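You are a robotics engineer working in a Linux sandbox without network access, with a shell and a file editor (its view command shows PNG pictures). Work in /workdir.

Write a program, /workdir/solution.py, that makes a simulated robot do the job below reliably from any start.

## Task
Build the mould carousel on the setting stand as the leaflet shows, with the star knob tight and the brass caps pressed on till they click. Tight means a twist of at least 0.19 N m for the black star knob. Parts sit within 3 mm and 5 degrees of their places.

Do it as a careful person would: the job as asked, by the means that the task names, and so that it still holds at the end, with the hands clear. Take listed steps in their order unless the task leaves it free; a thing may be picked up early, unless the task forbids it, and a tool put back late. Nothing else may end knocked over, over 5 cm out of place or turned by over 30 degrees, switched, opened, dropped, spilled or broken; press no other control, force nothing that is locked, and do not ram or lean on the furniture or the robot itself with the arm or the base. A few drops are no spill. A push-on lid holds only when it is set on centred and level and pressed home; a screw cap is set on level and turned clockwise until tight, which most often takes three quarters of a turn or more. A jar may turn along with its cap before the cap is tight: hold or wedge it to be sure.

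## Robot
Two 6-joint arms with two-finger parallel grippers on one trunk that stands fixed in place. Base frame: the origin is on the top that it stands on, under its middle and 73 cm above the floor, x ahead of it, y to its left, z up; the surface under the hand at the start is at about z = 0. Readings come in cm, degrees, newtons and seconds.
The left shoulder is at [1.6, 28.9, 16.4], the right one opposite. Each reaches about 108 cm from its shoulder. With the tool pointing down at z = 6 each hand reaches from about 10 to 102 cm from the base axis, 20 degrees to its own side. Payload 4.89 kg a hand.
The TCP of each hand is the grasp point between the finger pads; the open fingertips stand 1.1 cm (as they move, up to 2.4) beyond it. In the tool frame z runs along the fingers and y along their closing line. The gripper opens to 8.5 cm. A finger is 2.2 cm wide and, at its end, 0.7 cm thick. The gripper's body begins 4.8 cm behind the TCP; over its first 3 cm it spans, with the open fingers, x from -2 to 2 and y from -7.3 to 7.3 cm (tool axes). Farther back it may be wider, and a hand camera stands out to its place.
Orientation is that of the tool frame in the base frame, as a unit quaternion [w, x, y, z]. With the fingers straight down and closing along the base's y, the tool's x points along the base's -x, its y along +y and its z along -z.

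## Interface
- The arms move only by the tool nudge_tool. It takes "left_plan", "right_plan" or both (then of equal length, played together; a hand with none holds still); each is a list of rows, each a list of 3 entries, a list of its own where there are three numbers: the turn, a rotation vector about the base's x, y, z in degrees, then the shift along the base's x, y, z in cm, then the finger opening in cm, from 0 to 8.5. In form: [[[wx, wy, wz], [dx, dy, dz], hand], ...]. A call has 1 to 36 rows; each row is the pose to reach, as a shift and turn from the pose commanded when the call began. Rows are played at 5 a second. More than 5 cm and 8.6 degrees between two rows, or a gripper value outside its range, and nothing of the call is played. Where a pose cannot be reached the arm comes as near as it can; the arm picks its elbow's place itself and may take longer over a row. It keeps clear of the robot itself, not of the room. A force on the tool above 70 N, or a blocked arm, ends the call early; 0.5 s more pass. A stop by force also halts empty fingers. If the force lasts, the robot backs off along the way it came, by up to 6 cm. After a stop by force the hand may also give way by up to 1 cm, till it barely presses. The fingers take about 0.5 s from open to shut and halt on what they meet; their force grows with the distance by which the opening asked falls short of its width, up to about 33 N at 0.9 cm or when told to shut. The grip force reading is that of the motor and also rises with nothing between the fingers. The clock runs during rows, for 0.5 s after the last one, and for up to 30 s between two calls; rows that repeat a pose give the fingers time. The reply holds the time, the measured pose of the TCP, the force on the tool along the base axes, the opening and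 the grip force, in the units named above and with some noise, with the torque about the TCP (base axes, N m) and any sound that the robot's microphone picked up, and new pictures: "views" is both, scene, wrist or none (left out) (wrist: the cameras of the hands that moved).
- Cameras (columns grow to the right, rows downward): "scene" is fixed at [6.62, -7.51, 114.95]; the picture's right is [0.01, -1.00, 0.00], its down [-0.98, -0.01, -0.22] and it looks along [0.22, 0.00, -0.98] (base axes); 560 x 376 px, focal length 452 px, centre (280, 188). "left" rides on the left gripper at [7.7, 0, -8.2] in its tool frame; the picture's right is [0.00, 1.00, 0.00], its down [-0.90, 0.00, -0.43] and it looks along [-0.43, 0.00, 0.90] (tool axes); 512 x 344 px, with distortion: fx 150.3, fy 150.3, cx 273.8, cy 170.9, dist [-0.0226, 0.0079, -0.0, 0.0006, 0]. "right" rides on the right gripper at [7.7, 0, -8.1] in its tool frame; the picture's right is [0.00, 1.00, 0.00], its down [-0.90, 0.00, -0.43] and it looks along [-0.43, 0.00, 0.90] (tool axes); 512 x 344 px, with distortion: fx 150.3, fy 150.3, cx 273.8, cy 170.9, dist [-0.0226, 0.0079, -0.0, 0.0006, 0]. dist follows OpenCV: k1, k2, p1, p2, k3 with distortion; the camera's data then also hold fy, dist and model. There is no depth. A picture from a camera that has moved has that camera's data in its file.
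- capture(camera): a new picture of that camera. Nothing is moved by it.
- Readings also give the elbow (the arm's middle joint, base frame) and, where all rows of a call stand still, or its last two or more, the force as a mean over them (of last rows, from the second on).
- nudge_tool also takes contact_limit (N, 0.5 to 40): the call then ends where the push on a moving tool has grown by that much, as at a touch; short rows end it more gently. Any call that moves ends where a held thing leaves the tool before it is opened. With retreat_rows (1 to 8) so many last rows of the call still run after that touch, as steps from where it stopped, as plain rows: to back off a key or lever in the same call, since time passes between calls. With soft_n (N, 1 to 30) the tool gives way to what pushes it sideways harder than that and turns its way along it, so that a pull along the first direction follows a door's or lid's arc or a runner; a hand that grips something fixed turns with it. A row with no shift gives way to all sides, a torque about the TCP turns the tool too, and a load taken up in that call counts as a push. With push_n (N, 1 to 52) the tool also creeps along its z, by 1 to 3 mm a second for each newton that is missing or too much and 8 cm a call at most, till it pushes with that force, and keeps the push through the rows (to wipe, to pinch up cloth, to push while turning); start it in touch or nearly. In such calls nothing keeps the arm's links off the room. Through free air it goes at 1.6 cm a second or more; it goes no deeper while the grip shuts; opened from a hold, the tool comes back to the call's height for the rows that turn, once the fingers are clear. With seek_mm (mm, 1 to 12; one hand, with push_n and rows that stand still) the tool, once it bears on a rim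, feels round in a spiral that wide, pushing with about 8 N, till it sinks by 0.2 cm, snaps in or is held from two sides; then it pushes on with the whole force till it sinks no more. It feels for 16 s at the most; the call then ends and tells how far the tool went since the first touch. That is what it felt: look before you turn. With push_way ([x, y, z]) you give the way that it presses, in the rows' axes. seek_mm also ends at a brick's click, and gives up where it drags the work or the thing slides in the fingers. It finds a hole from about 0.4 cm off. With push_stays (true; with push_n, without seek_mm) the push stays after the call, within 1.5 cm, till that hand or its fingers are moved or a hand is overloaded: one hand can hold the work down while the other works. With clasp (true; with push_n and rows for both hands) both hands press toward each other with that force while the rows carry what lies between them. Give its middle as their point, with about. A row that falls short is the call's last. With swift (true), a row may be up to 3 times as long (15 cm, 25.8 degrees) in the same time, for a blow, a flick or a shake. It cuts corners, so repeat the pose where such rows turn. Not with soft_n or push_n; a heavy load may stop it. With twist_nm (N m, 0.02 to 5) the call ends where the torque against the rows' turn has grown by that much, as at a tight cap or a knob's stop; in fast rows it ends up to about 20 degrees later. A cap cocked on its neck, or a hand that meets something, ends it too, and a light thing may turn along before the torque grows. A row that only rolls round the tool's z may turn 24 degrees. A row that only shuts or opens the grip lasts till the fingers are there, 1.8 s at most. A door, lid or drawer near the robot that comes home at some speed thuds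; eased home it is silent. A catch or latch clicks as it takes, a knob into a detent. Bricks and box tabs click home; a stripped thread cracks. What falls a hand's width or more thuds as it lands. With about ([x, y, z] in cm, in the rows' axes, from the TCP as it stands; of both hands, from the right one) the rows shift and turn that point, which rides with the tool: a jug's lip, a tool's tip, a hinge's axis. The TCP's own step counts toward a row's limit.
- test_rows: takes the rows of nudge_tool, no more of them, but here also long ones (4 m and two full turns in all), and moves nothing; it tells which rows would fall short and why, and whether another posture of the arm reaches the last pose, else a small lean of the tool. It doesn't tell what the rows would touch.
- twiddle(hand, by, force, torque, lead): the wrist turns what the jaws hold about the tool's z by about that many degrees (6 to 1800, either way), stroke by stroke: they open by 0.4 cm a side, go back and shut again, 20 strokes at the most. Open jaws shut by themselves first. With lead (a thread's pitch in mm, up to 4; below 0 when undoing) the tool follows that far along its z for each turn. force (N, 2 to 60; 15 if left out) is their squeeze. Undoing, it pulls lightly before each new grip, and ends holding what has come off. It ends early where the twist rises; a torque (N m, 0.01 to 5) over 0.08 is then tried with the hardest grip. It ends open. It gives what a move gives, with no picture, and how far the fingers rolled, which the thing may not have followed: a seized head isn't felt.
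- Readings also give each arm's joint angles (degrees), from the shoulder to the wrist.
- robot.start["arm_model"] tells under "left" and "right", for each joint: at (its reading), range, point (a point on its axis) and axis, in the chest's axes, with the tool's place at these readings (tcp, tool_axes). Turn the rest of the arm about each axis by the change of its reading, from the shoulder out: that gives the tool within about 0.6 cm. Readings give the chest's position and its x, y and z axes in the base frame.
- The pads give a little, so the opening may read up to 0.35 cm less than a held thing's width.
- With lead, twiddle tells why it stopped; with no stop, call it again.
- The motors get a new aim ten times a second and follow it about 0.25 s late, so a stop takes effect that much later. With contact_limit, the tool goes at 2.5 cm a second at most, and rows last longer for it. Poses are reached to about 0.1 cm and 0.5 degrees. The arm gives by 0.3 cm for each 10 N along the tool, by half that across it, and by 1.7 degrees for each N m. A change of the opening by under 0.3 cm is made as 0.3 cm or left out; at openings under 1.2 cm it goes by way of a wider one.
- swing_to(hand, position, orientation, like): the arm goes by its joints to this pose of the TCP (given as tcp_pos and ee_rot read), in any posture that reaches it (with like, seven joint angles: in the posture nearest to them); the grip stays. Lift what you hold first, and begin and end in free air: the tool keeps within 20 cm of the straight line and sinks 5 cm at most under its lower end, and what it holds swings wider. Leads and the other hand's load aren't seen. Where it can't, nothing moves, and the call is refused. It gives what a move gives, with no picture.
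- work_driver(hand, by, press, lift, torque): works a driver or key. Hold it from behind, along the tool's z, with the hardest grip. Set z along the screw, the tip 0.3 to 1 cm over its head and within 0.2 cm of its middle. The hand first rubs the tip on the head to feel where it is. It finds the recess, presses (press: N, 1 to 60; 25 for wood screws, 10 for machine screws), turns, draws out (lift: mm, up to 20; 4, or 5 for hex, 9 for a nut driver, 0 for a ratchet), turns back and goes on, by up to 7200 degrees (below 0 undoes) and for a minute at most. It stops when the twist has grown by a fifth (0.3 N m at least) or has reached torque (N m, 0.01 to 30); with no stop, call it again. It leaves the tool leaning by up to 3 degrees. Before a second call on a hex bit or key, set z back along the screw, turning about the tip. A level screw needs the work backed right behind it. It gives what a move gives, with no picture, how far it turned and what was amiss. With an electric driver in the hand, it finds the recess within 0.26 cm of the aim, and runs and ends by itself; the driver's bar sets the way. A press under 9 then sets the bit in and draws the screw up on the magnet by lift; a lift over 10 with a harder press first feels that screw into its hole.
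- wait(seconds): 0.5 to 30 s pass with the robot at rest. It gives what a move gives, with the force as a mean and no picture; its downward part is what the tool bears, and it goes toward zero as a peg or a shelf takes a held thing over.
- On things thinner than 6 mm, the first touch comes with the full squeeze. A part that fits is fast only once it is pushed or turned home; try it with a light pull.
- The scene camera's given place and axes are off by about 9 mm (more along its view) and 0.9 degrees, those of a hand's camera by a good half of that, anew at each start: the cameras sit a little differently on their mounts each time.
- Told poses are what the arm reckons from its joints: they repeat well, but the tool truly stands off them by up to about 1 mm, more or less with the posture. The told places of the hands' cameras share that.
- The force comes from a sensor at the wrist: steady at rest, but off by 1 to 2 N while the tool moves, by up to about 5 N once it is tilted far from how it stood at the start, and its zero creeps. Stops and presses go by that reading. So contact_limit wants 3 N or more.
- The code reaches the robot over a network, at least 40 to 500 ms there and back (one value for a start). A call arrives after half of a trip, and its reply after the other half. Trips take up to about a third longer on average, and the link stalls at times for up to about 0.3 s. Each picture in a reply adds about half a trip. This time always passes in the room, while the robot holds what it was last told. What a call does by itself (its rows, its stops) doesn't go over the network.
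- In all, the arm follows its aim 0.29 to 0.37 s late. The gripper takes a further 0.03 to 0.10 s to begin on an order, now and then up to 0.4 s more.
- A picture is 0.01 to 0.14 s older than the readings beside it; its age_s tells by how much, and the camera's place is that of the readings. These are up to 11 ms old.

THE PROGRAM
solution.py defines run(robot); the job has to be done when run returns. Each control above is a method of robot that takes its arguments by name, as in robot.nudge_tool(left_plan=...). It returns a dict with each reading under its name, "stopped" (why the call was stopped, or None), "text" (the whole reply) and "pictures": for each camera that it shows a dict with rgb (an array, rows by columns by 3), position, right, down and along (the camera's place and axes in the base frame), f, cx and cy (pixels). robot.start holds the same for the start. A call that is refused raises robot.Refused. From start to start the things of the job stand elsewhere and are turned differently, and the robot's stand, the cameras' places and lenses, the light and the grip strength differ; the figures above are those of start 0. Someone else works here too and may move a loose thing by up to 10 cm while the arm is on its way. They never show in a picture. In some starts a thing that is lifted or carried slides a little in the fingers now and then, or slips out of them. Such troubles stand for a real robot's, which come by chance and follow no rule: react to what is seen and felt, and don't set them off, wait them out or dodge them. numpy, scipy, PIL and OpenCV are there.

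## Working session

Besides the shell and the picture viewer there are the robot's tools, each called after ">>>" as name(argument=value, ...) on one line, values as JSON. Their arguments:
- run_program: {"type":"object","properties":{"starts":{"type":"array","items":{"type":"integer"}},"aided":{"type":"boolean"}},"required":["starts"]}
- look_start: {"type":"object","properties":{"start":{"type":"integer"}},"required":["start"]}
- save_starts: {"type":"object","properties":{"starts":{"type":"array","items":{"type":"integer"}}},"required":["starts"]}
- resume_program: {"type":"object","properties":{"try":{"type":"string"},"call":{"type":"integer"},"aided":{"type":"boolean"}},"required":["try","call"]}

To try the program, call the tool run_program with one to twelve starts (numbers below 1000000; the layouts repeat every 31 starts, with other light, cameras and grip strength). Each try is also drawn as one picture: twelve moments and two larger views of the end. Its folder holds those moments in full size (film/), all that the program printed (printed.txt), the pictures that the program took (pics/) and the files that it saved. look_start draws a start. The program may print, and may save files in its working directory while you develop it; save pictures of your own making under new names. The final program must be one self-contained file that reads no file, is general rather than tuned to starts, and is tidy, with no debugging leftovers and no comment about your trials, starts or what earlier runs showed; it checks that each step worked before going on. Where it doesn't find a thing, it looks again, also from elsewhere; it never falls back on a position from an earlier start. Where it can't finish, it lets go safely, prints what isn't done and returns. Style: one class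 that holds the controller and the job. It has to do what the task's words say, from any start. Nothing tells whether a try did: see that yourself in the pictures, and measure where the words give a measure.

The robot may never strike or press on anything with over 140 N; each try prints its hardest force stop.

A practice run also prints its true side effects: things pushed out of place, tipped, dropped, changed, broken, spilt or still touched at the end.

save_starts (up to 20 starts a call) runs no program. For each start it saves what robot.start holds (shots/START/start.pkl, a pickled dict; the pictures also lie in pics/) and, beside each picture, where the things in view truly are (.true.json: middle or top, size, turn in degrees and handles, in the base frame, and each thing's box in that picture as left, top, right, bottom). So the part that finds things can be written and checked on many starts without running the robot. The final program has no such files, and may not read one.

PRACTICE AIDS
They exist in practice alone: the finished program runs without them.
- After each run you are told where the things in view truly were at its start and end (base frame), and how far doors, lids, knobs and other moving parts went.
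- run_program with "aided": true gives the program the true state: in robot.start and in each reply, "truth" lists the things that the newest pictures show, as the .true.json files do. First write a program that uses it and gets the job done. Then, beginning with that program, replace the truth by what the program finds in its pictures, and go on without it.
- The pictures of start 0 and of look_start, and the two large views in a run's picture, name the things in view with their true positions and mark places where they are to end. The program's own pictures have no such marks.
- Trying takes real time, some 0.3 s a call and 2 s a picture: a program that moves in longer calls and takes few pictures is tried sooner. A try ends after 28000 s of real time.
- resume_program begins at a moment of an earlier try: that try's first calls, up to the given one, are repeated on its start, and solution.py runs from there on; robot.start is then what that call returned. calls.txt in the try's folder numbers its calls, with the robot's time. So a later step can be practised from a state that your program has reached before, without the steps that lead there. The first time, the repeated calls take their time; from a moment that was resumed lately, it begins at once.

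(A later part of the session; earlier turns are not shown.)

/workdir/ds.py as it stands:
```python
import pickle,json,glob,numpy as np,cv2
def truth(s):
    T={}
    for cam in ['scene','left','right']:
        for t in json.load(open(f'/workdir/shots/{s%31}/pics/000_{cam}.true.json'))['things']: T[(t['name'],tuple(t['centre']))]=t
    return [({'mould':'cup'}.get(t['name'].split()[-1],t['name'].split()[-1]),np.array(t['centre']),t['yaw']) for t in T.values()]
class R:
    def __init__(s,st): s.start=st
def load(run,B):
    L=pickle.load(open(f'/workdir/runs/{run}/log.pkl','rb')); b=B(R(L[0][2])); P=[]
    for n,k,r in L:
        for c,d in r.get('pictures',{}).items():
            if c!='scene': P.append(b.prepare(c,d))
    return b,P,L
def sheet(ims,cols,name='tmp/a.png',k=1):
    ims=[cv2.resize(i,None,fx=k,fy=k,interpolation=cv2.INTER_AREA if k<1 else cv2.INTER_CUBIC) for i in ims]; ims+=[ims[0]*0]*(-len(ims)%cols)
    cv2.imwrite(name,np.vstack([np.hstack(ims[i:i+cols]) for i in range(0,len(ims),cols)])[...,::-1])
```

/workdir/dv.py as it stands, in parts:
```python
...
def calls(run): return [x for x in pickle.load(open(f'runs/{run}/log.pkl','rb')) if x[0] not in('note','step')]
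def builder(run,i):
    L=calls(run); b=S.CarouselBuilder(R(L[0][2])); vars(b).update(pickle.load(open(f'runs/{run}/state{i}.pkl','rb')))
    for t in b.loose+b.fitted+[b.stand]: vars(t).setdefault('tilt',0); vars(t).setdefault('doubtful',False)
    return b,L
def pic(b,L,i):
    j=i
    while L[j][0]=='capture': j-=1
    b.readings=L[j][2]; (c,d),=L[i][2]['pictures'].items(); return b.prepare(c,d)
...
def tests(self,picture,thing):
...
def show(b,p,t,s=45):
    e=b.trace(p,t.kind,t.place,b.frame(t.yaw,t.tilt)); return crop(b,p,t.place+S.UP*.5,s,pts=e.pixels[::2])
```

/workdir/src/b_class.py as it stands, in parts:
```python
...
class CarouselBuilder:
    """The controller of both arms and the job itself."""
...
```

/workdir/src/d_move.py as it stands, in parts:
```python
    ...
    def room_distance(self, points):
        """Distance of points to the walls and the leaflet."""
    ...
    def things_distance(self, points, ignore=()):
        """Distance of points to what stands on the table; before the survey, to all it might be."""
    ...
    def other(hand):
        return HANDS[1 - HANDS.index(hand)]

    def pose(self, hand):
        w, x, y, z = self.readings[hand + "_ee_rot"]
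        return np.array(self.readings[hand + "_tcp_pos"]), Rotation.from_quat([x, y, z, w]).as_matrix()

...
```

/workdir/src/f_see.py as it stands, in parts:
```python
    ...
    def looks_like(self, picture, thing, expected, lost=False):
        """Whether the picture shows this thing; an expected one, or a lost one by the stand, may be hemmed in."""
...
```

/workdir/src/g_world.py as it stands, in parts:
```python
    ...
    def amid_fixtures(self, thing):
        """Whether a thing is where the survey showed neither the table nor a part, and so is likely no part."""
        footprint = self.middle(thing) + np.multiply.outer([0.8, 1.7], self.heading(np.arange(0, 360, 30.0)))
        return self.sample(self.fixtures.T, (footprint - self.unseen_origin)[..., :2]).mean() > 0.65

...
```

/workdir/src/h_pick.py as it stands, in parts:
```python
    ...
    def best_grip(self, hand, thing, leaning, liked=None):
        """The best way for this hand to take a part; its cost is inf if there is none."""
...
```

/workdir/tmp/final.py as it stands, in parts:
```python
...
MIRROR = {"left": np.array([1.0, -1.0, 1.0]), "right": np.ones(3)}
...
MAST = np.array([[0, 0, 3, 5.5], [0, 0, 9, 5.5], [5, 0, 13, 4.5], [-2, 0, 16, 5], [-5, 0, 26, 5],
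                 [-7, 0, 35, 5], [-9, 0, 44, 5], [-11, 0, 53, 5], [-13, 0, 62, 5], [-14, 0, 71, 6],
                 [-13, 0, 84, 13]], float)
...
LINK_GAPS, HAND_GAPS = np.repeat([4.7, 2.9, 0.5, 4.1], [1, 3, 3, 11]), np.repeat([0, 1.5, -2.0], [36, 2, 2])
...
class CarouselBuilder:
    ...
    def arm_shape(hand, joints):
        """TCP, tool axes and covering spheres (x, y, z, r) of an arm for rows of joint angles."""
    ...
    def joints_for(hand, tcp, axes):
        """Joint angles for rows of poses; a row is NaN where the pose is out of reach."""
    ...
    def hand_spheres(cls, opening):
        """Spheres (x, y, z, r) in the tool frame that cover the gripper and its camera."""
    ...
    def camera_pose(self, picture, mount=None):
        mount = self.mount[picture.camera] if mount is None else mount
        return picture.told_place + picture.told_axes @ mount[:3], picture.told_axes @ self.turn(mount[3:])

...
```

```bash
cd /workdir && cat > tmp/v1.py <<'E'
import sys; sys.path.insert(0,'/workdir')
from dv import *
b,L=builder('033_start135',2)
ims=[];full=[]
t=NS(kind='cap',place=np.array([-0.63,-11.09,1.3]),yaw=114.7,tilt=90)
for i in (125,129,131,134,634,636,638):
    while L[i][0]!='capture': i-=1
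    p=pic(b,L,i); print(i,p.camera, b.pose(p.camera)[0], b.camera_pose(p)[0]); print('   ',tests(b,p,t), b.looks_like(p,t,True), b.amid_fixtures(t))
    ims.append(show(b,p,t,30)); full.append(cv2.resize((255*(p.rgb/255.)**.7).astype(np.uint8),(455,306)))
ims.append(0*ims[0]); full.append(0*full[0])
a=np.hstack(ims[:7]); c=np.hstack(full[:4])
cv2.imwrite('tmp/o.png',np.vstack([a,c])[...,::-1])
E
python3 tmp/v1.py; cat src/c_kin.py | sed -n 1,132p
```

```text
125 right [27.49  1.18 21.04] [29.56 -6.09 30.19]
    share=1.00 face=1.00 inner=0.82 table=0.79 carr=0.20 edge=0.32 shade=-0.00 hole=-0.17 g=-0.01 b=-0.33 lev=113.33 True False
129 left [ 15.75 -10.8    9.88] [17.47 -2.94 18.82]
    share=1.00 face=1.00 inner=0.90 table=0.78 carr=0.20 edge=0.34 shade=0.06 hole=-0.06 g=0.00 b=-0.44 lev=82.19 True False
131 left [ 15.82 -10.81   9.94] [  7.88 -10.37  18.91]
    share=0.08 face=0.00 inner=0.11 table=1.00 carr=0.00 edge=0.21 shade=-0.30 hole=nan g=0.00 b=0.00 lev=0.00 False False
134 left [ 15.9  -10.83   9.87] [ 21.76 -16.19  18.81]
    unseen False False
633 left [ 14.84 -10.58  10.01] [16.64 -2.79 18.96]
    share=1.00 face=1.00 inner=0.91 table=0.77 carr=0.22 edge=0.31 shade=0.08 hole=-0.04 g=-0.00 b=-0.43 lev=89.52 True False
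635 left [ 14.94 -10.63   9.86] [  6.94 -10.21  18.8 ]
    share=0.36 face=0.22 inner=0.33 table=0.87 carr=0.07 edge=0.17 shade=-0.25 hole=nan g=0.00 b=0.00 lev=0.00 False False
638 left [ 14.83 -10.55   9.95] [ 20.64 -15.91  18.9 ]
    unseen False False
    # ------------------------------------------------------------------ geometry

    @staticmethod
    def turn(rotation_vector):
        return Rotation.from_rotvec(rotation_vector, degrees=True).as_matrix()

    @staticmethod
    def turn_between(before, after):
        return Rotation.from_matrix(after @ before.T).as_rotvec(degrees=True)

    @staticmethod
    def heading(degrees):
        """Level unit vectors in these directions."""
        angle = np.radians(degrees)
        return np.stack([np.cos(angle), np.sin(angle), 0 * angle], -1)

    @staticmethod
    def frame(yaw, tilt=0.0):
        """Axes that are tilted about y and then turned about the vertical."""
        return Rotation.from_euler("ZY", np.stack(np.broadcast_arrays(yaw, tilt), -1), degrees=True).as_matrix()

    @staticmethod
    def yaw_of(axes):
        return np.degrees(np.arctan2(-axes[0, 1], axes[1, 1]))

    @classmethod
    def tool(cls, yaw, pitch=0.0):
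        """Tool axes: fingers down, the camera looking toward yaw, leant about the closing line."""
        return cls.frame(yaw, pitch) * [-1, 1, -1]

    @staticmethod
    def posture(kind, tilt):
        """The heights of a part's foot, and of the fingertips that take it, when it rests at this tilt."""
        return FALLEN[kind][tilt] if tilt else (0.0, PARTS[kind].hold)

    @classmethod
    def middle(cls, thing):
        """The spot under the middle of a thing, on what it rests on."""
        return thing.place - cls.foot_for(thing.kind, 0.0, thing.yaw, thing.tilt)

    @classmethod
    def foot_for(cls, kind, spot, yaw, tilt):
        """Where the foot of a part is that rests at this yaw and tilt with its middle over spot."""
        lever = PARTS[kind].height / 2 * cls.frame(yaw, tilt)[..., 2] * [1, 1, 0]
        return spot + cls.posture(kind, tilt)[0] * UP - lever

    @staticmethod
    def extent(thing):
        """Radius and height of an upright cylinder round a thing's middle that covers it."""
        part = PARTS[thing.kind]
        if 0 < thing.tilt < 180:
            return np.hypot(part.foot, part.height / 2) - 0.2, 2 * part.foot
        return part.foot, part.height

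    @staticmethod
    def fingertip(opening):
        """How far the fingertips stand beyond the TCP at this opening."""
        return np.sqrt(5.75 ** 2 - (opening / 2 - 0.55) ** 2) - 3.3

    @staticmethod
    def arm_shape(hand, joints):
        """TCP, tool axes and covering spheres (x, y, z, r) of an arm for rows of joint angles."""
        pan, lift, elbow_bend, pitch, yaw, roll = np.atleast_2d(joints).T[..., None]
        ahead = np.hstack([np.cos(pan), np.sin(pan), 0 * pan])
        inward = np.cross(UP, ahead)

        def leaning(angle):
            return np.sin(angle) * ahead + np.cos(angle) * UP

        shoulder = SHOULDER + 0 * ahead
        elbow = shoulder + UPPER_ARM * leaning(lift)
        wrist = elbow + FOREARM * leaning(lift + elbow_bend)
        droop = lift + elbow_bend - pitch
        link = leaning(droop + np.pi / 2)
        z = np.cos(yaw) * inward - np.sin(yaw) * leaning(droop)
        x = -np.cos(roll) * link - np.sin(roll) * np.cross(z, link)
        knee = wrist + WRIST_OFFSET * inward
        head = knee + WRIST_LINK * link
        capsules = [(shoulder - 11.4 * UP, shoulder, 6.3, 1),
                    (shoulder - 7 * UP, shoulder + 2 * UP, 6.2, 3),
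                    (shoulder + 7 * inward, shoulder + 15.8 * inward, 6.2, 3),
                    (shoulder + 13.8 * inward, elbow + 13.8 * inward, 5.3, 11),
                    (elbow + 2.7 * inward, elbow + 14.7 * inward, 5.8, 3),
                    (elbow + 0.7 * inward, wrist + 0.7 * inward, 4.3, 11),
                    (wrist + 1.3 * inward + leaning(lift + elbow_bend), wrist, 7.0, 1),
                    (knee - 1.2 * link, knee, 5.2, 1),
                    (wrist - 1.3 * inward, wrist + 12.7 * inward, 4.4, 4),
                    (knee - link, head + link, 4.4, 4),
                    (head - 2 * z, head + 11 * z, 4.4, 5)]
        centres = np.concatenate([a[:, None] + np.linspace(0, 1, n)[:, None] * (b - a)[:, None]
                                  for a, b, _, n in capsules], 1) * MIRROR[hand]
        radii = np.concatenate([[r] * n for _, _, r, n in capsules])
        spheres = np.dstack([centres, np.broadcast_to(radii, centres.shape[:2])])
        tcp, x, z = (v * MIRROR[hand] for v in (head + TOOL_LENGTH * z, x, z))
        return tcp, np.stack([x, np.cross(z, x), z], 2), spheres

    @staticmethod
    def joints_for(hand, tcp, axes):
        """Joint angles for rows of poses; a row is NaN where the pose is out of reach."""
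        x, z = (np.reshape(axes, (-1, 3, 3))[:, :, k] * MIRROR[hand] for k in (0, 2))
        head = np.atleast_2d(tcp) * MIRROR[hand] - TOOL_LENGTH * z - SHOULDER

        def dot(a, b):
            return (a * b).sum(1)

        with np.errstate(invalid="ignore"):
            pan = np.arctan2(head[:, 1], head[:, 0]) - np.arcsin(WRIST_OFFSET / np.hypot(*head.T[:2]))
            ahead = np.stack([np.cos(pan), np.sin(pan), 0 * pan], 1)
            yaw = np.arccos(dot(z, np.cross(UP, ahead)))
            droop = np.arctan2(-dot(z, ahead), -z[:, 2])
            link = np.cos(droop)[:, None] * ahead - np.sin(droop)[:, None] * UP
            out, high = dot(head - WRIST_LINK * link, ahead), (head - WRIST_LINK * link)[:, 2]
            bend = np.arccos((out ** 2 + high ** 2 - UPPER_ARM ** 2 - FOREARM ** 2)
                             / (2 * UPPER_ARM * FOREARM))
            lift = np.arctan2(out, high) - np.arctan2(FOREARM * np.sin(bend),
                                                      UPPER_ARM + FOREARM * np.cos(bend))
            roll = np.arctan2(-dot(x, np.cross(z, link)), -dot(x, link))
        joints = np.stack([pan, lift, bend, lift + bend - droop, yaw, roll], 1)
        joints[~((joints > JOINT_RANGE[:, 0]) & (joints < JOINT_RANGE[:, 1])).all(1)] = np.nan
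        return joints

    @classmethod
    def hand_spheres(cls, opening):
        """Spheres (x, y, z, r) in the tool frame that cover the gripper and its camera."""
        tip, half = cls.fingertip(opening), opening / 2
        side = [(x, half + 0.38, tip - h, 0.45) for x in (-0.7, 0, 0.7) for h in (0.4, 1.1, 1.8)]
        side += [(x, half + y, tip - h, r) for x in (-0.55, 0.55)
                 for y, h, r in ((0.7, 2.7, 0.85), (1.1, 3.8, 1.0), (2.2, 5.1, 1.1))]
        side += [(0, 5.6, -6.6, 1.7), (0, 5.6, -8.8, 1.7), (0, half / 2 + 1.2, -6.2, 2.0)]
        middle = [(0, 0, -6.8, 2.0), (0, 0, -10.2, 4.0), (8.2, 0, -9.3, 3.1), (5, 0, -12.5, 2.3)]
        return np.vstack([side, np.array(side) * [1, -1, 1, 1], middle])
/workdir/dv.py:31: RuntimeWarning: invalid value encountered in scalar divide
  hole = np.log(np.median(self.sample(bright, face)) / self.sample(bright, middle).mean())
```

View /workdir/tmp/o.png

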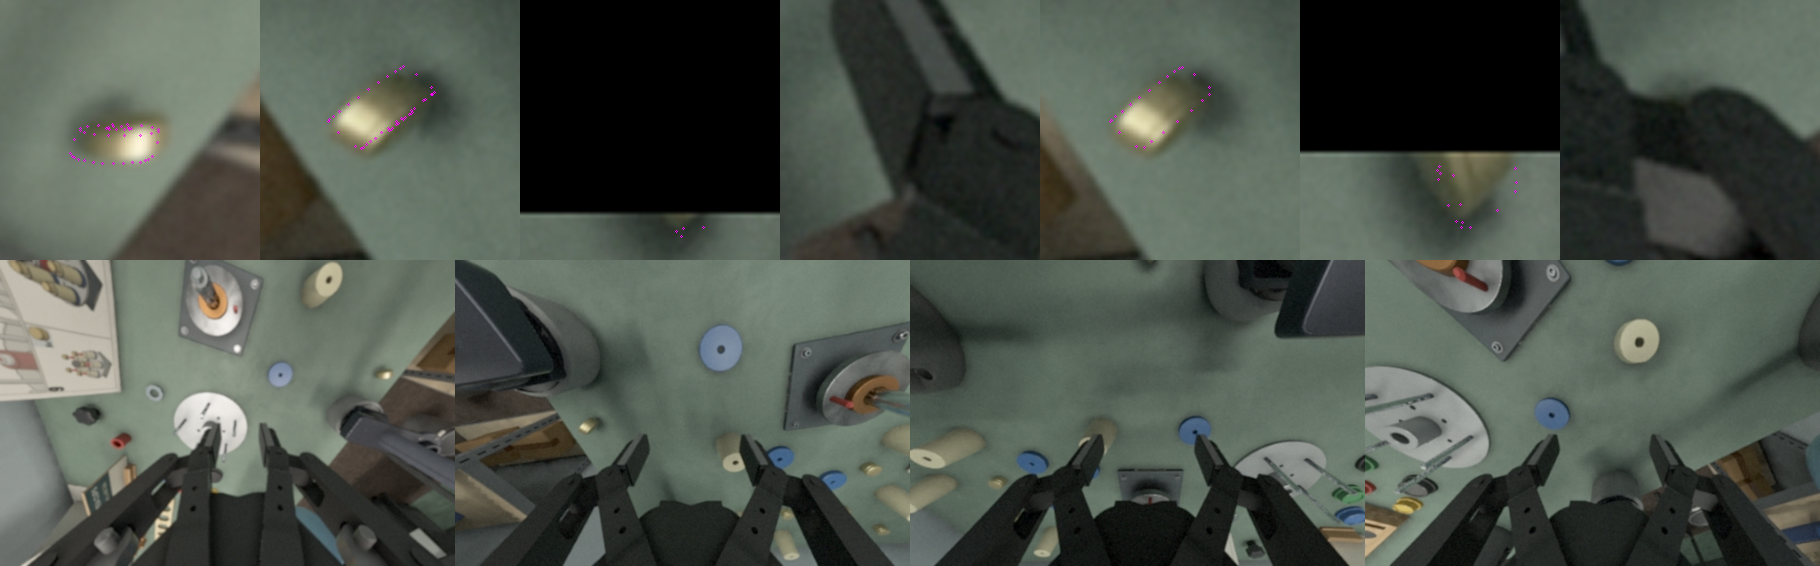

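```bash
cd /workdir && python3 lg.py 033_start121 n 499:700 | cut -c1-200 | head -40; cat src/e_pic.py; cat why.py | head -60; cat dev1.py
```

```text
  n examined cup [ 21.13 -51.54   0.  ] -0.0 0 2 3 [1.93 1.07 1.25]
  n examined cup [ 21.15 -51.52   0.  ] -0.0 0 2 3 [1.96 1.09 1.26]
  n shove cup [ 21.15 -51.52   0.  ] inf left [ 21.15 -51.52   0.  ] [6. 0. 0.] [-4.5  -0.    5.36]
  n SETBACK no room to take the cup
  n examined cup [ 21.16 -51.53   0.  ] -0.0 0 2 3 [1.92 1.07 1.27]
  n shove cup [ 21.16 -51.53   0.  ] inf left [ 21.16 -51.53   0.  ] [6. 0. 0.] [-4.5  -0.    5.36]
  n SETBACK no room to take the cup
  n examined cup [ 21.16 -51.53   0.  ] -0.0 0 2 3 [1.96 1.05 1.23]
  n examined cup [ 21.14 -51.52   0.  ] -0.0 0 2 3 [1.93 1.06 1.25]
  n examined cup [ 21.15 -51.52   0.  ] -0.0 0 2 3 [1.94 1.07 1.2 ]
  n shove cup [ 21.15 -51.54   0.  ] inf left [ 21.15 -51.54   0.  ] [6. 0. 0.] [-4.5  -0.    5.36]
  n SETBACK no room to take the cup
  n examined cup [ 21.16 -51.53   0.  ] -0.0 0 2 3 [1.94 1.06 1.25]
  n examined cup [ 21.15 -51.53   0.  ] -0.0 0 2 3 [1.96 1.08 1.28]
  n shove cup [ 21.17 -51.54   0.  ] inf left [ 21.17 -51.54   0.  ] [6. 0. 0.] [-4.5  -0.    5.36]
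  n SETBACK no room to take the cup
  n examined cup [ 21.13 -51.53   0.  ] -0.0 0 2 3 [1.95 1.07 1.25]
  n shove cup [ 21.13 -51.53   0.  ] inf left [ 21.13 -51.53   0.  ] [6. 0. 0.] [-4.5  -0.    5.36]
  n SETBACK no room to take the cup
    # ------------------------------------------------------------------ pictures

    def take_picture(self, hand):
        return self.prepare(hand, self.robot.capture(camera=hand)["pictures"][hand])

    def prepare(self, camera, data):
        """Wraps a picture with its lens data and its colours measured against the table's."""
        left, _, right = np.linalg.svd(np.stack([data["right"], data["down"], data["along"]], 1))
        picture = SimpleNamespace(
            camera=camera, rgb=data["rgb"], told_place=np.array(data["position"], float),
            told_axes=left @ right, focal=np.array([data["f"], data.get("fy", data["f"])]),
            centre=np.array([data["cx"], data["cy"]]) - 0.5, dist=np.array(data.get("dist", np.zeros(5)), float))
        level = np.log(cv2.GaussianBlur(picture.rgb.astype(np.float32), (0, 0), 1.0) + 4)
        green, blue = level[..., 1] - (level[..., 0] + level[..., 2]) / 2, level[..., 2] - level[..., 0]
        lit = level[..., 1] > np.log(28)
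        if camera not in self.table_tint:
            counts, greens, blues = np.histogram2d(green[lit], blue[lit], (60, 70), ((-0.2, 0.4), (-0.5, 0.9)))
            counts = ndimage.gaussian_filter(counts, 1)
            peaks = np.argwhere((counts == ndimage.maximum_filter(counts, 5)) & (counts > 6e-4 * lit.sum()))
            self.table_tint[camera] = greens[peaks[-1, 0]] + 0.005, blues[peaks[-1, 1]] + 0.01
        picture.green, picture.blue = green - self.table_tint[camera][0], blue - self.table_tint[camera][1]
        picture.table = ((np.abs(picture.green) < 0.055) & (np.abs(picture.blue) < 0.11)
                         & (level[..., 1] > np.log(18)))
        picture.tone = np.sqrt(cv2.GaussianBlur(picture.rgb.astype(np.float32), (0, 0), 0.5) + 1)
        picture.clear = self.past_fingers(picture, self.readings[camera + "_gripper_width"])
        return picture

    def past_fingers(self, picture, opening):
        """The pixels that the gripper does not cover."""
        clear = np.pad(np.ones(np.subtract(picture.rgb.shape[:2], 6), bool), 3)
        tip, half = self.fingertip(opening), opening / 2
        blocks = [(1.3, half - 0.2, half + 1.3, tip + 0.3, tip - 3.8),
                  (1.6, half + 0.3, half + 3.4, tip - 3.3, -6), (2.0, 0, 7.3, -4.0, -6)]
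        lean = self.turn([0, -25.5, 0]) @ [[0, -1, 0], [1, 0, 0], [0, 0, 1]]
        in_tool_frame = SimpleNamespace(**{**vars(picture), "told_place": LENS, "told_axes": lean})
        for deep, inner, outer, front, back in blocks:
            for side in (-1, 1):
                clear &= ~self.covered(in_tool_frame, np.array(
                    [[x, side * y, z] for x in (-deep, deep) for y in (inner, outer) for z in (front, back)]))
        return clear

    def covered(self, picture, corners):
        """The pixels that a convex body with these corners covers."""
        pixels = self.project(picture, corners)
        hull = cv2.convexHull(pixels[pixels[:, 0] > -999].astype(np.int32))
        return cv2.fillConvexPoly(np.zeros(picture.rgb.shape[:2], np.uint8), hull, 1) > 0

    def camera_pose(self, picture, mount=None):
        mount = self.mount[picture.camera] if mount is None else mount
        return picture.told_place + picture.told_axes @ mount[:3], picture.told_axes @ self.turn(mount[3:])

    def project(self, picture, points, mount=None):
        """Pixels (column, row) of points; far off the picture for points beside or behind the lens."""
        place, axes = self.camera_pose(picture, mount)
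        local = (points - place) @ axes
        depth = np.maximum(local[..., 2], 0.3 * np.linalg.norm(local, axis=-1) + 1e-6)
        x, y = local[..., 0] / depth, local[..., 1] / depth
        k1, k2, p1, p2, k3 = picture.dist
        r2 = x * x + y * y
        gain = 1 + r2 * (k1 + r2 * (k2 + r2 * k3))
        bent = np.stack([x * gain + 2 * p1 * x * y + p2 * (r2 + 2 * x * x),
                         y * gain + 2 * p2 * x * y + p1 * (r2 + 2 * y * y)], -1)
        return np.where((depth == local[..., 2])[..., None], bent * picture.focal + picture.centre, -999)

    def back_project(self, picture, pixels, height):
        """The points at this height that these pixels show."""
        place, axes = self.camera_pose(picture)
        flat = ((np.reshape(pixels, (-1, 1, 2)) - picture.centre) / picture.focal).astype(float)
        flat = cv2.undistortPoints(flat, np.eye(3), picture.dist)[:, 0]
        rays = np.column_stack([flat, np.ones(len(flat))]) @ axes.T
        return place + rays * (height - place[2]) / np.minimum(rays[:, 2:], -1e-3)

    @staticmethod
    def sample(image, pixels, outside=0.0):
        """The image's values at these pixels."""
        flat = np.reshape(pixels, (-1, 2)).astype(np.float32)
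        padded = np.resize(flat, (len(flat) // 1024 + 1, 1024, 2))
        values = cv2.remap(np.asarray(image, np.float32), padded, None, cv2.INTER_LINEAR,
                           borderValue=(outside,) * 4)
        return values.reshape(-1, *image.shape[2:])[:len(flat)].reshape(pixels.shape[:-1] + image.shape[2:])

    def find_walls(self, pictures):
        """The walls stand at the far and the right edge of the table."""
        xs, ys = np.arange(0, 110, 0.25), np.arange(-130, 20, 0.25)
        ground = np.stack(np.broadcast_arrays(xs[:, None], ys, 0), -1)
        seen = np.zeros(ground.shape[:2], bool)
        for picture in pictures:
            table = ndimage.binary_opening(picture.table, np.ones((5, 5)))
            place = self.camera_pose(picture)[0]
            near = np.linalg.norm(ground[..., :2] - place[:2], axis=-1) < 1.3 * place[2]
            seen |= near & (self.sample(table, self.project(picture, ground)) > 0.5)
        regions = ndimage.label(seen)[0]
        seen = regions == 1 + np.bincount(regions.ravel())[1:].argmax()
        self.back_wall = xs[np.flatnonzero(seen.sum(1) > 30)[-1]]
        self.side_wall = ys[np.flatnonzero(seen.sum(0) > 60)[0]]

from dv import *
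def parts(self,hand,joints,opening,ignore):
    tcp, axes, arm = self.arm_shape(hand, joints)
    def placed(spheres, origin, frame):
        centres = origin[:, None] + np.einsum("nij,kj->nki", frame, spheres[:, :3])
        return np.dstack([centres, np.broadcast_to(spheres[:, 3], centres.shape[:2])])
    def apart(a, b):
        between = np.linalg.norm(a[:, :, None, :3] - b[:, None, :, :3], axis=-1)
        return (between - a[:, :, None, 3] - b[:, None, :, 3]).min((1, 2))
    shape = self.hand_spheres(opening); gripper=placed(shape,tcp,axes)
    ot,oa,oarm=self.arm_shape(self.other(hand), S.PARKED)
    nb=np.hstack([oarm, placed(self.hand_spheres(8.5), ot, oa), S.MAST[None]])
    moving, front = np.hstack([arm[:, 4:], gripper]), np.hstack([arm[:, 28:], gripper])
    bulky=np.hstack([arm[:,21:],gripper[:,shape[:,3]>1]])
    w=(self.room_distance(moving[..., :3]) - moving[..., 3]); t=(self.things_distance(front[..., :3], ignore) - front[..., 3])
    return np.array([w.min(1),w.argmin(1)+4,t.min(1),t.argmin(1)+28,(bulky[..., 2] - bulky[..., 3]).min(1),(bulky[..., 2] - bulky[..., 3]).argmin(1)+21,apart(moving, nb),apart(np.hstack([arm[:, 38:], gripper + S.HAND_GAPS[:, None] * S.RADIUS]), arm[:, :18] + S.LINK_GAPS[:, None] * S.RADIUS),apart(gripper, arm[:, 21:32])]).T

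    def note(self, *a):
        self.robot.log.append(('note', a, {}))

class Dev(CarouselBuilder):
    armed = due = False
    def keep(self, i):
        import pickle
        pickle.dump({k: v for k, v in vars(self).items() if k not in ('robot', 'readings')}, open(f'state{i}.pkl', 'wb'))
        self.robot.log.append(('step', (i, STEPS[min(i, 19)], sum(n not in ('note', 'step', 'start') for n, _, _ in self.robot.log)), {}))
    def survey(self):
        import pickle
        if RESUME: vars(self).update(pickle.load(open(f'/workdir/runs/{RESUME[0]}/state{RESUME[1]}.pkl', 'rb')))
        else: super().survey()
        self.rng = getattr(self, 'rng', None) or np.random.default_rng(int(abs(self.stand.place[0]) * 1e6))
    def step(self, kind, pin):
        i = STEPS.index((kind, pin))
        if i < len(self.fitted) or i >= LAST: return
        self.keep(i); self.due = i != 1 and self.rng.uniform() < RATE
        super().step(kind, pin)
        if i == LAST - 1: self.keep(LAST)
    def hover(self, pin):
        self.armed, self.due = self.due, False
        super().hover(pin)
    def play(self, hand, rows, **o):
        if not (self.armed and self.held and self.held.hand == hand): return super().play(hand, rows, **o)
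        self.armed = False
        k = int(self.rng.uniform(LO, HI) * len(rows)); w = self.opening[hand]
        plan = [[list(map(float, t)), list(map(float, s)), w + 2.8 * (i >= k - 1)] for i, (t, s) in enumerate(rows[:k + 2])]
        self.readings = self.robot.nudge_tool(**{hand + '_plan': plan}, views='none')
        self.readings = self.robot.nudge_tool(**{hand + '_plan': [[[0, 0, 0], [0, 0, 0], w]] * 2}, views='none')
        self.note('STAGED', self.held.thing.kind, self.foot() - self.stand.place)
        raise Setback('staged drop')
def run(robot):
    import traceback
    robot = _Log(robot)
    try: Dev(robot).build()
    except Exception: print(traceback.format_exc()[-600:])
    finally: robot.save()
RESUME = None
LAST = 20
RATE, LO, HI = 0.0, 0.15, 0.95
```

View /workdir/runs/033_start121/film.png

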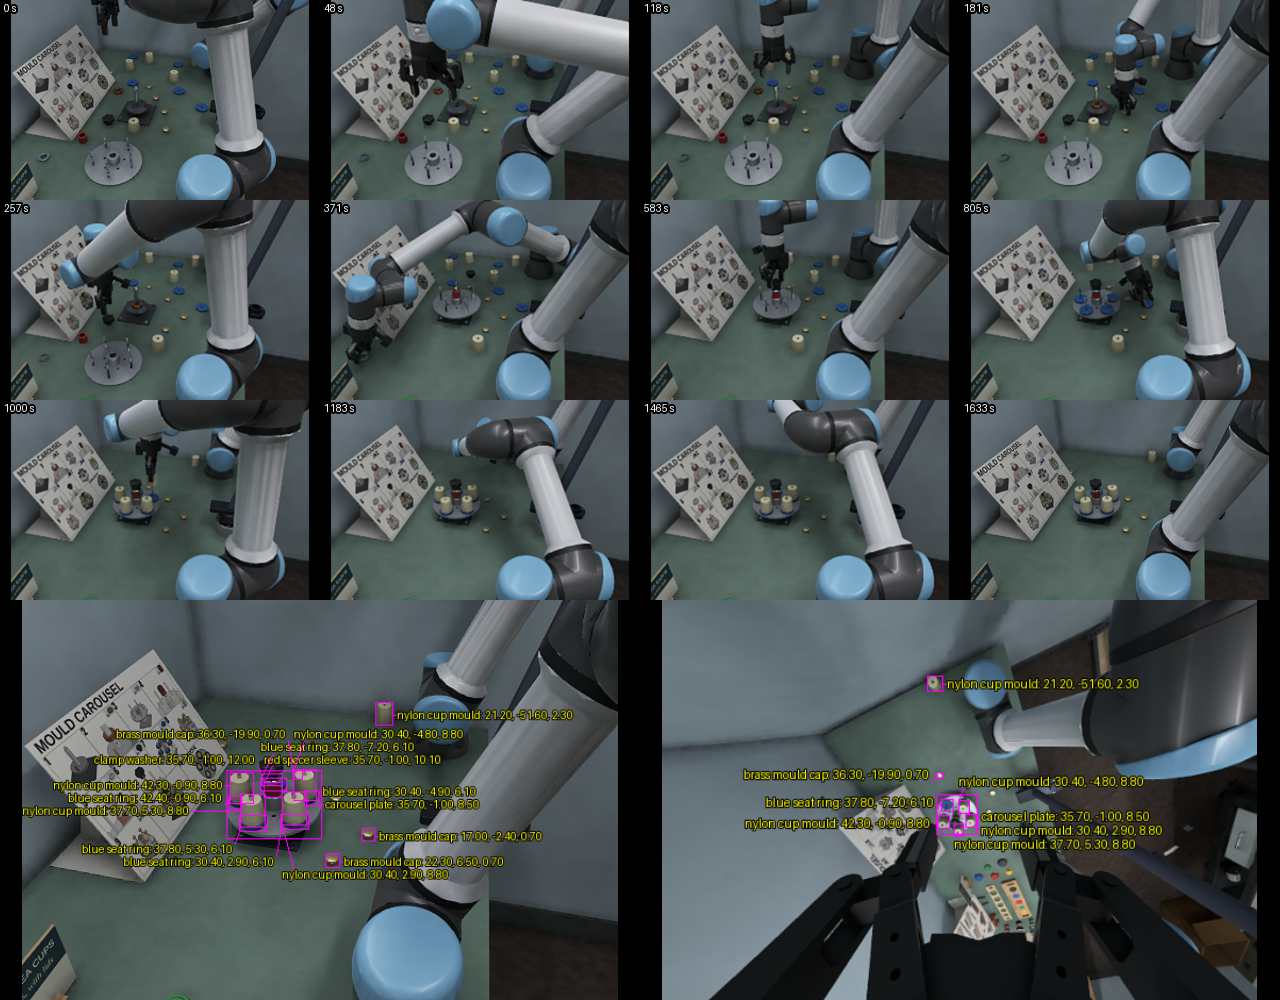

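```bash
cd /workdir && ls runs | grep -E "start(28|59|90|121)$"; python3 sm.py 030 | grep -A4 start90 | cut -c1-200; cat > tmp/v2.py <<'E'
import sys; sys.path.insert(0,'/workdir')
from dv import *
import glob,os
for run in sorted(os.path.basename(x) for s in (28,59,90,121) for x in glob.glob(f'runs/*_start{s}')):
    try: L=calls(run)
    except Exception as e: print(run,e); continue
    print(run, L[0][2]['chest position'], L[0][2]['right_joint angles'])
    for i,(n,k,r) in enumerate(L):
        if n=='nudge_tool' and 'contact_limit' in k:
            h='left' if 'left_plan' in k else 'right'; p=np.array(r[h+'_tcp_pos'])
            if np.hypot(p[0]-18.6,p[1]+47)<3.5:
                w,x,y,z=r[h+'_ee_rot']; A=S.Rotation.from_quat([x,y,z,w]).as_matrix()
                print('  ',i,h,p,'z',A[:,2],'x',A[:,0],r[h+'_joint angles'],'SHORT' if 'out of reach' in r['text'] else '', 'other', r[S.CarouselBuilder.other(h)+'_joint angles'])
E
python3 tmp/v2.py
```

```text
023_start28
030_start90
033_start121
030_start90 step 20 calls 581 seeks 5 slips 
   PRINT The carousel is built: the knob is tight and all five caps are pressed on.
030_start91 step 20 calls 929 seeks 6 slips plate#124:0.3 
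  step0: #50 DROP;
  step1: #82 DROP;
023_start28 [-0.01, 0.0, 16.39] [-25.5, -40.1, 0.0, 106.9, 66.7, 90.0, -25.5]
   456 left [ 19.31 -46.84   4.61] z [-0.68 -0.18 -0.71] x [-0.69 -0.18  0.71] [61.9, 70.6, 0.0, 29.0, 87.0, 46.6, 71.7]  other [1.7, -21.8, 0.0, 42.1, 20.4, 90.6, -61.0]
030_start90 [-0.01, 0.01, 16.39] [-23.6, -38.9, 0.0, 105.8, 66.9, 90.0, -23.7]
   451 left [ 19.17 -46.86   4.59] z [-0.68 -0.19 -0.7 ] x [-0.68 -0.18  0.71] [62.0, 70.5, 0.0, 29.5, 87.4, 46.2, 71.6]  other [0.5, -22.0, 0.0, 42.2, 20.1, 90.1, -0.5]
033_start121 [-0.0, 0.01, 16.41] [-24.2, -42.7, 0.0, 117.9, 75.2, 90.0, -24.2]
   458 left [ 18.95 -46.85   8.57] z [-0.54 -0.2  -0.82] x [-0.77 -0.28  0.58] [64.1, 64.1, 0.0, 34.5, 94.5, 55.2, 82.6] SHORT other [-0.1, -21.9, 0.0, 41.8, 19.8, 89.9, -5.6]
   482 left [ 18.77 -46.85   8.94] z [-0.43 -0.25 -0.87] x [ 0.75  0.44 -0.5 ] [65.4, 59.8, 0.0, 42.5, 105.3, 60.3, -83.7] SHORT other [0.0, -22.0, 0.0, 42.0, 20.1, 90.0, -67.9]
   487 right [ 19.28 -46.38   9.04] z [-0.72 -0.61 -0.34] x [-0.26 -0.22  0.94] [-5.9, 4.4, 0.0, 142.1, 83.8, 132.6, -19.1] SHORT other [0.0, -22.1, 0.0, 42.1, 20.2, 89.9, -42.0]
   498 left [ 20.03 -48.07   2.81] z [-0.45 -0.45 -0.77] x [ 0.54  0.55 -0.64] [63.2, 61.4, 0.0, 55.7, 131.6, 52.6, -66.6]  other [0.0, -22.1, 0.0, 42.1, 20.2, 90.0, -67.7]
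```

```bash
cd /workdir; cat t_self3.py | head -70
```

```text
from dv import *
import glob,re
B=S.CarouselBuilder
def own(hand,J,op):
    tcp,axes,arm=B.arm_shape(hand,J); sh=B.hand_spheres(op)
    g=np.dstack([tcp[:,None]+np.einsum('nij,kj->nki',axes,sh[:,:3]),np.broadcast_to(sh[:,3]+S.HAND_GAPS,(len(tcp),len(sh)))])
    a=np.hstack([arm[:,38:],g]); c=arm[:,:18]+S.LINK_GAPS[:,None]*S.RADIUS
    D=np.linalg.norm(a[:,:,None,:3]-c[:,None,:,:3],axis=-1)-a[:,:,None,3]-c[:,None,:,3]
    return D.min((1,2)),[np.unravel_index(d.argmin(),d.shape) for d in D]
allok=[]
for run in sorted(glob.glob('runs/016*')):
    L=calls(run[5:]); seen=0
    for i,(n,k,r) in enumerate(L):
        if n!='nudge_tool': continue
        h='left' if 'left_plan' in k else 'right'
        J=np.radians(np.delete(r[h+'_joint angles'],2)); d,w=own(h,J,r[h+'_gripper_width'])
        if 'would meet' in r['text'] or 'out of reach' in r['text']:
            seen+=1
            if seen<4: print(run[9:],i,h,d.round(2),tuple(map(int,w[0])),r[h+'_gripper_width'],np.degrees(J).round(),re.search(r'\(row \d+: ([^;]*)',r['text'])[1])
        else: allok.append((d[0],run[9:],i,tuple(map(int,w[0])),r[h+'_gripper_width']))
allok.sort()
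for x in allok[:60:3]: print(x)
```

```bash
cd /workdir && cat > why.py <<'E'
from dv import *
NAMES='wall things bulky floor neighbour mastF mastE ownlinks otherlinks wristcyl gripown forearm'.split()
def parts(self, hand, joints, opening, ignore=(), load=None, other=S.PARKED, floor=-9.0):
    joints=np.atleast_2d(joints)
    tcp, axes, arm = self.arm_shape(hand, joints)
    def placed(spheres, origin, frame):
        centres = origin[:, None] + np.einsum("nij,kj->nki", frame, spheres[:, :3])
        return np.dstack([centres, np.broadcast_to(spheres[:, 3], centres.shape[:2])])
    def D(a, b):
        between = np.sqrt(sum((a[:, :, None, k] - b[:, None, :, k]) ** 2 for k in range(3)))
        return (between - a[:, :, None, 3] - b[:, None, :, 3])
    def apart(a,b): return D(a,b).min((1,2))
    shape = self.hand_spheres(opening)
    gripper = placed(shape if load is None else np.vstack([shape, load]), tcp, axes)
    other_tcp, other_axes, other_arm = self.arm_shape(self.other(hand), other)
    neighbour = np.hstack([other_arm, placed(self.hand_spheres(8.5), other_tcp, other_axes)])
    moving, outer, front = (np.hstack([arm[:, first:], gripper]) for first in (4, 18, 28))
    solid = gripper[:, :len(shape)]
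    bulky = np.hstack([arm[:, 21:], solid[:, shape[:, 3] > 1]])
    guarded = np.hstack([arm[:, 38:], solid + S.HAND_GAPS[:, None] * S.RADIUS])
    out=np.array([
        (self.room_distance(moving[..., :3]) - moving[..., 3]).min(1) - S.WALL_MARGIN,
        (self.things_distance(outer[..., :3], ignore) - outer[..., 3]).min(1) - S.THING_MARGIN,
        (bulky[..., 2] - bulky[..., 3]).min(1) - S.THING_MARGIN,
        (gripper[..., 2] - gripper[..., 3]).min(1) - floor,
        apart(moving, neighbour) - S.ROBOT_MARGIN,
        apart(front, S.MAST[None]) - S.ROBOT_MARGIN,
        apart(arm[:, 4:28], S.MAST[None]) - S.ELBOW_MARGIN,
        *(apart(guarded, links[:, :18] + S.LINK_GAPS[:, None] * S.RADIUS) for links in (arm, other_arm)),
        3 * (np.hypot(*(tcp - S.TOOL_LENGTH * axes[:, :, 2] - S.SHOULDER * S.MIRROR[hand]).T[:2]) - S.WRIST_OFFSET - 0.4),
        apart(gripper, arm[:, :18]) - S.FOREARM_MARGIN,
        apart(solid, arm[:, 21:32]) - S.FOREARM_MARGIN]).T
    which=[[tuple(map(int,np.unravel_index(d.argmin(),d.shape))) for d in D(guarded, links[:, :18] + S.LINK_GAPS[:, None] * S.RADIUS)] for links in (arm,other_arm)]
    return out,which
def say(b,hand,J,op,ign=(),**k):
    out,w=parts(b,hand,J,op,ign,**k)
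    for i,o in enumerate(out): print('   ',' '.join(f'{n}={v:.2f}' for n,v in zip(NAMES,o) if v<2.5),w[0][i],w[1][i])
E
cat > tmp/v3.py <<'E'
import sys; sys.path.insert(0,'/workdir')
from why import *
b,L=builder('033_start121',14)
t=[t for t in b.loose if t.kind=='cup'][0]; print(t.place,b.side_wall,b.leeway)
for name,h,J in [('90 ok','left',[62.0, 70.5, 29.5, 87.4, 46.2, 71.6]),('458','left',[64.1, 64.1, 34.5, 94.5, 55.2, 82.6]),('482','left',[65.4, 59.8, 42.5, 105.3, 60.3, -83.7]),('487','right',[-5.9, 4.4, 142.1, 83.8, 132.6, -19.1])]:
    print(name); J=np.radians(J); tcp,ax,_=b.arm_shape(h,J); say(b,h,J,5.7,[t])
    say(b,h,b.joints_for(h,tcp-[0,0,tcp[0,2]-4.6],ax),5.7,[t])
for h in S.HANDS:
    for lw in (0,.8,1.6):
        b.leeway=lw; g=b.best_grip(h,t,True); print(h,lw,g.cost,getattr(g,'pitch',None),getattr(g,'axes',np.eye(3))[:,2])
E
python3 tmp/v3.py; grep -h "would meet" -r runs/03[0-3]*/calls.txt | head -3
```

```text
[ 18.68 -46.89   0.  ] -53.5 0.0
90 ok
    wall=-0.15 neighbour=1.24 otherlinks=-0.46 (0, 17) (15, 0)
    wall=-0.15 neighbour=1.24 otherlinks=-0.46 (0, 17) (15, 0)
458
    wall=0.09 neighbour=0.67 otherlinks=-0.46 (0, 17) (15, 0)
    wall=0.09 neighbour=0.51 otherlinks=-0.71 (0, 17) (15, 0)
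482
    wall=0.79 neighbour=0.77 otherlinks=-0.71 (0, 17) (27, 0)
    wall=0.79 neighbour=0.67 otherlinks=-1.03 (0, 17) (27, 0)
487
    wall=2.21 ownlinks=-0.48 gripown=2.48 forearm=0.85 (9, 0) (0, 7)
    wall=2.21 ownlinks=-1.12 gripown=2.38 forearm=0.85 (15, 0) (0, 7)
left 0 inf None [0. 0. 1.]
left 0.8 6.719551128329028 35 [-0.54 -0.2  -0.82]
left 1.6 4.868784557204327 -30 [-0.43 -0.25 -0.87]
right 0 inf None [0. 0. 1.]
right 0.8 9.417385723403774 70 [-0.79 -0.5  -0.34]
right 1.6 6.448519483508196 45 [-0.5  -0.5  -0.71]
```

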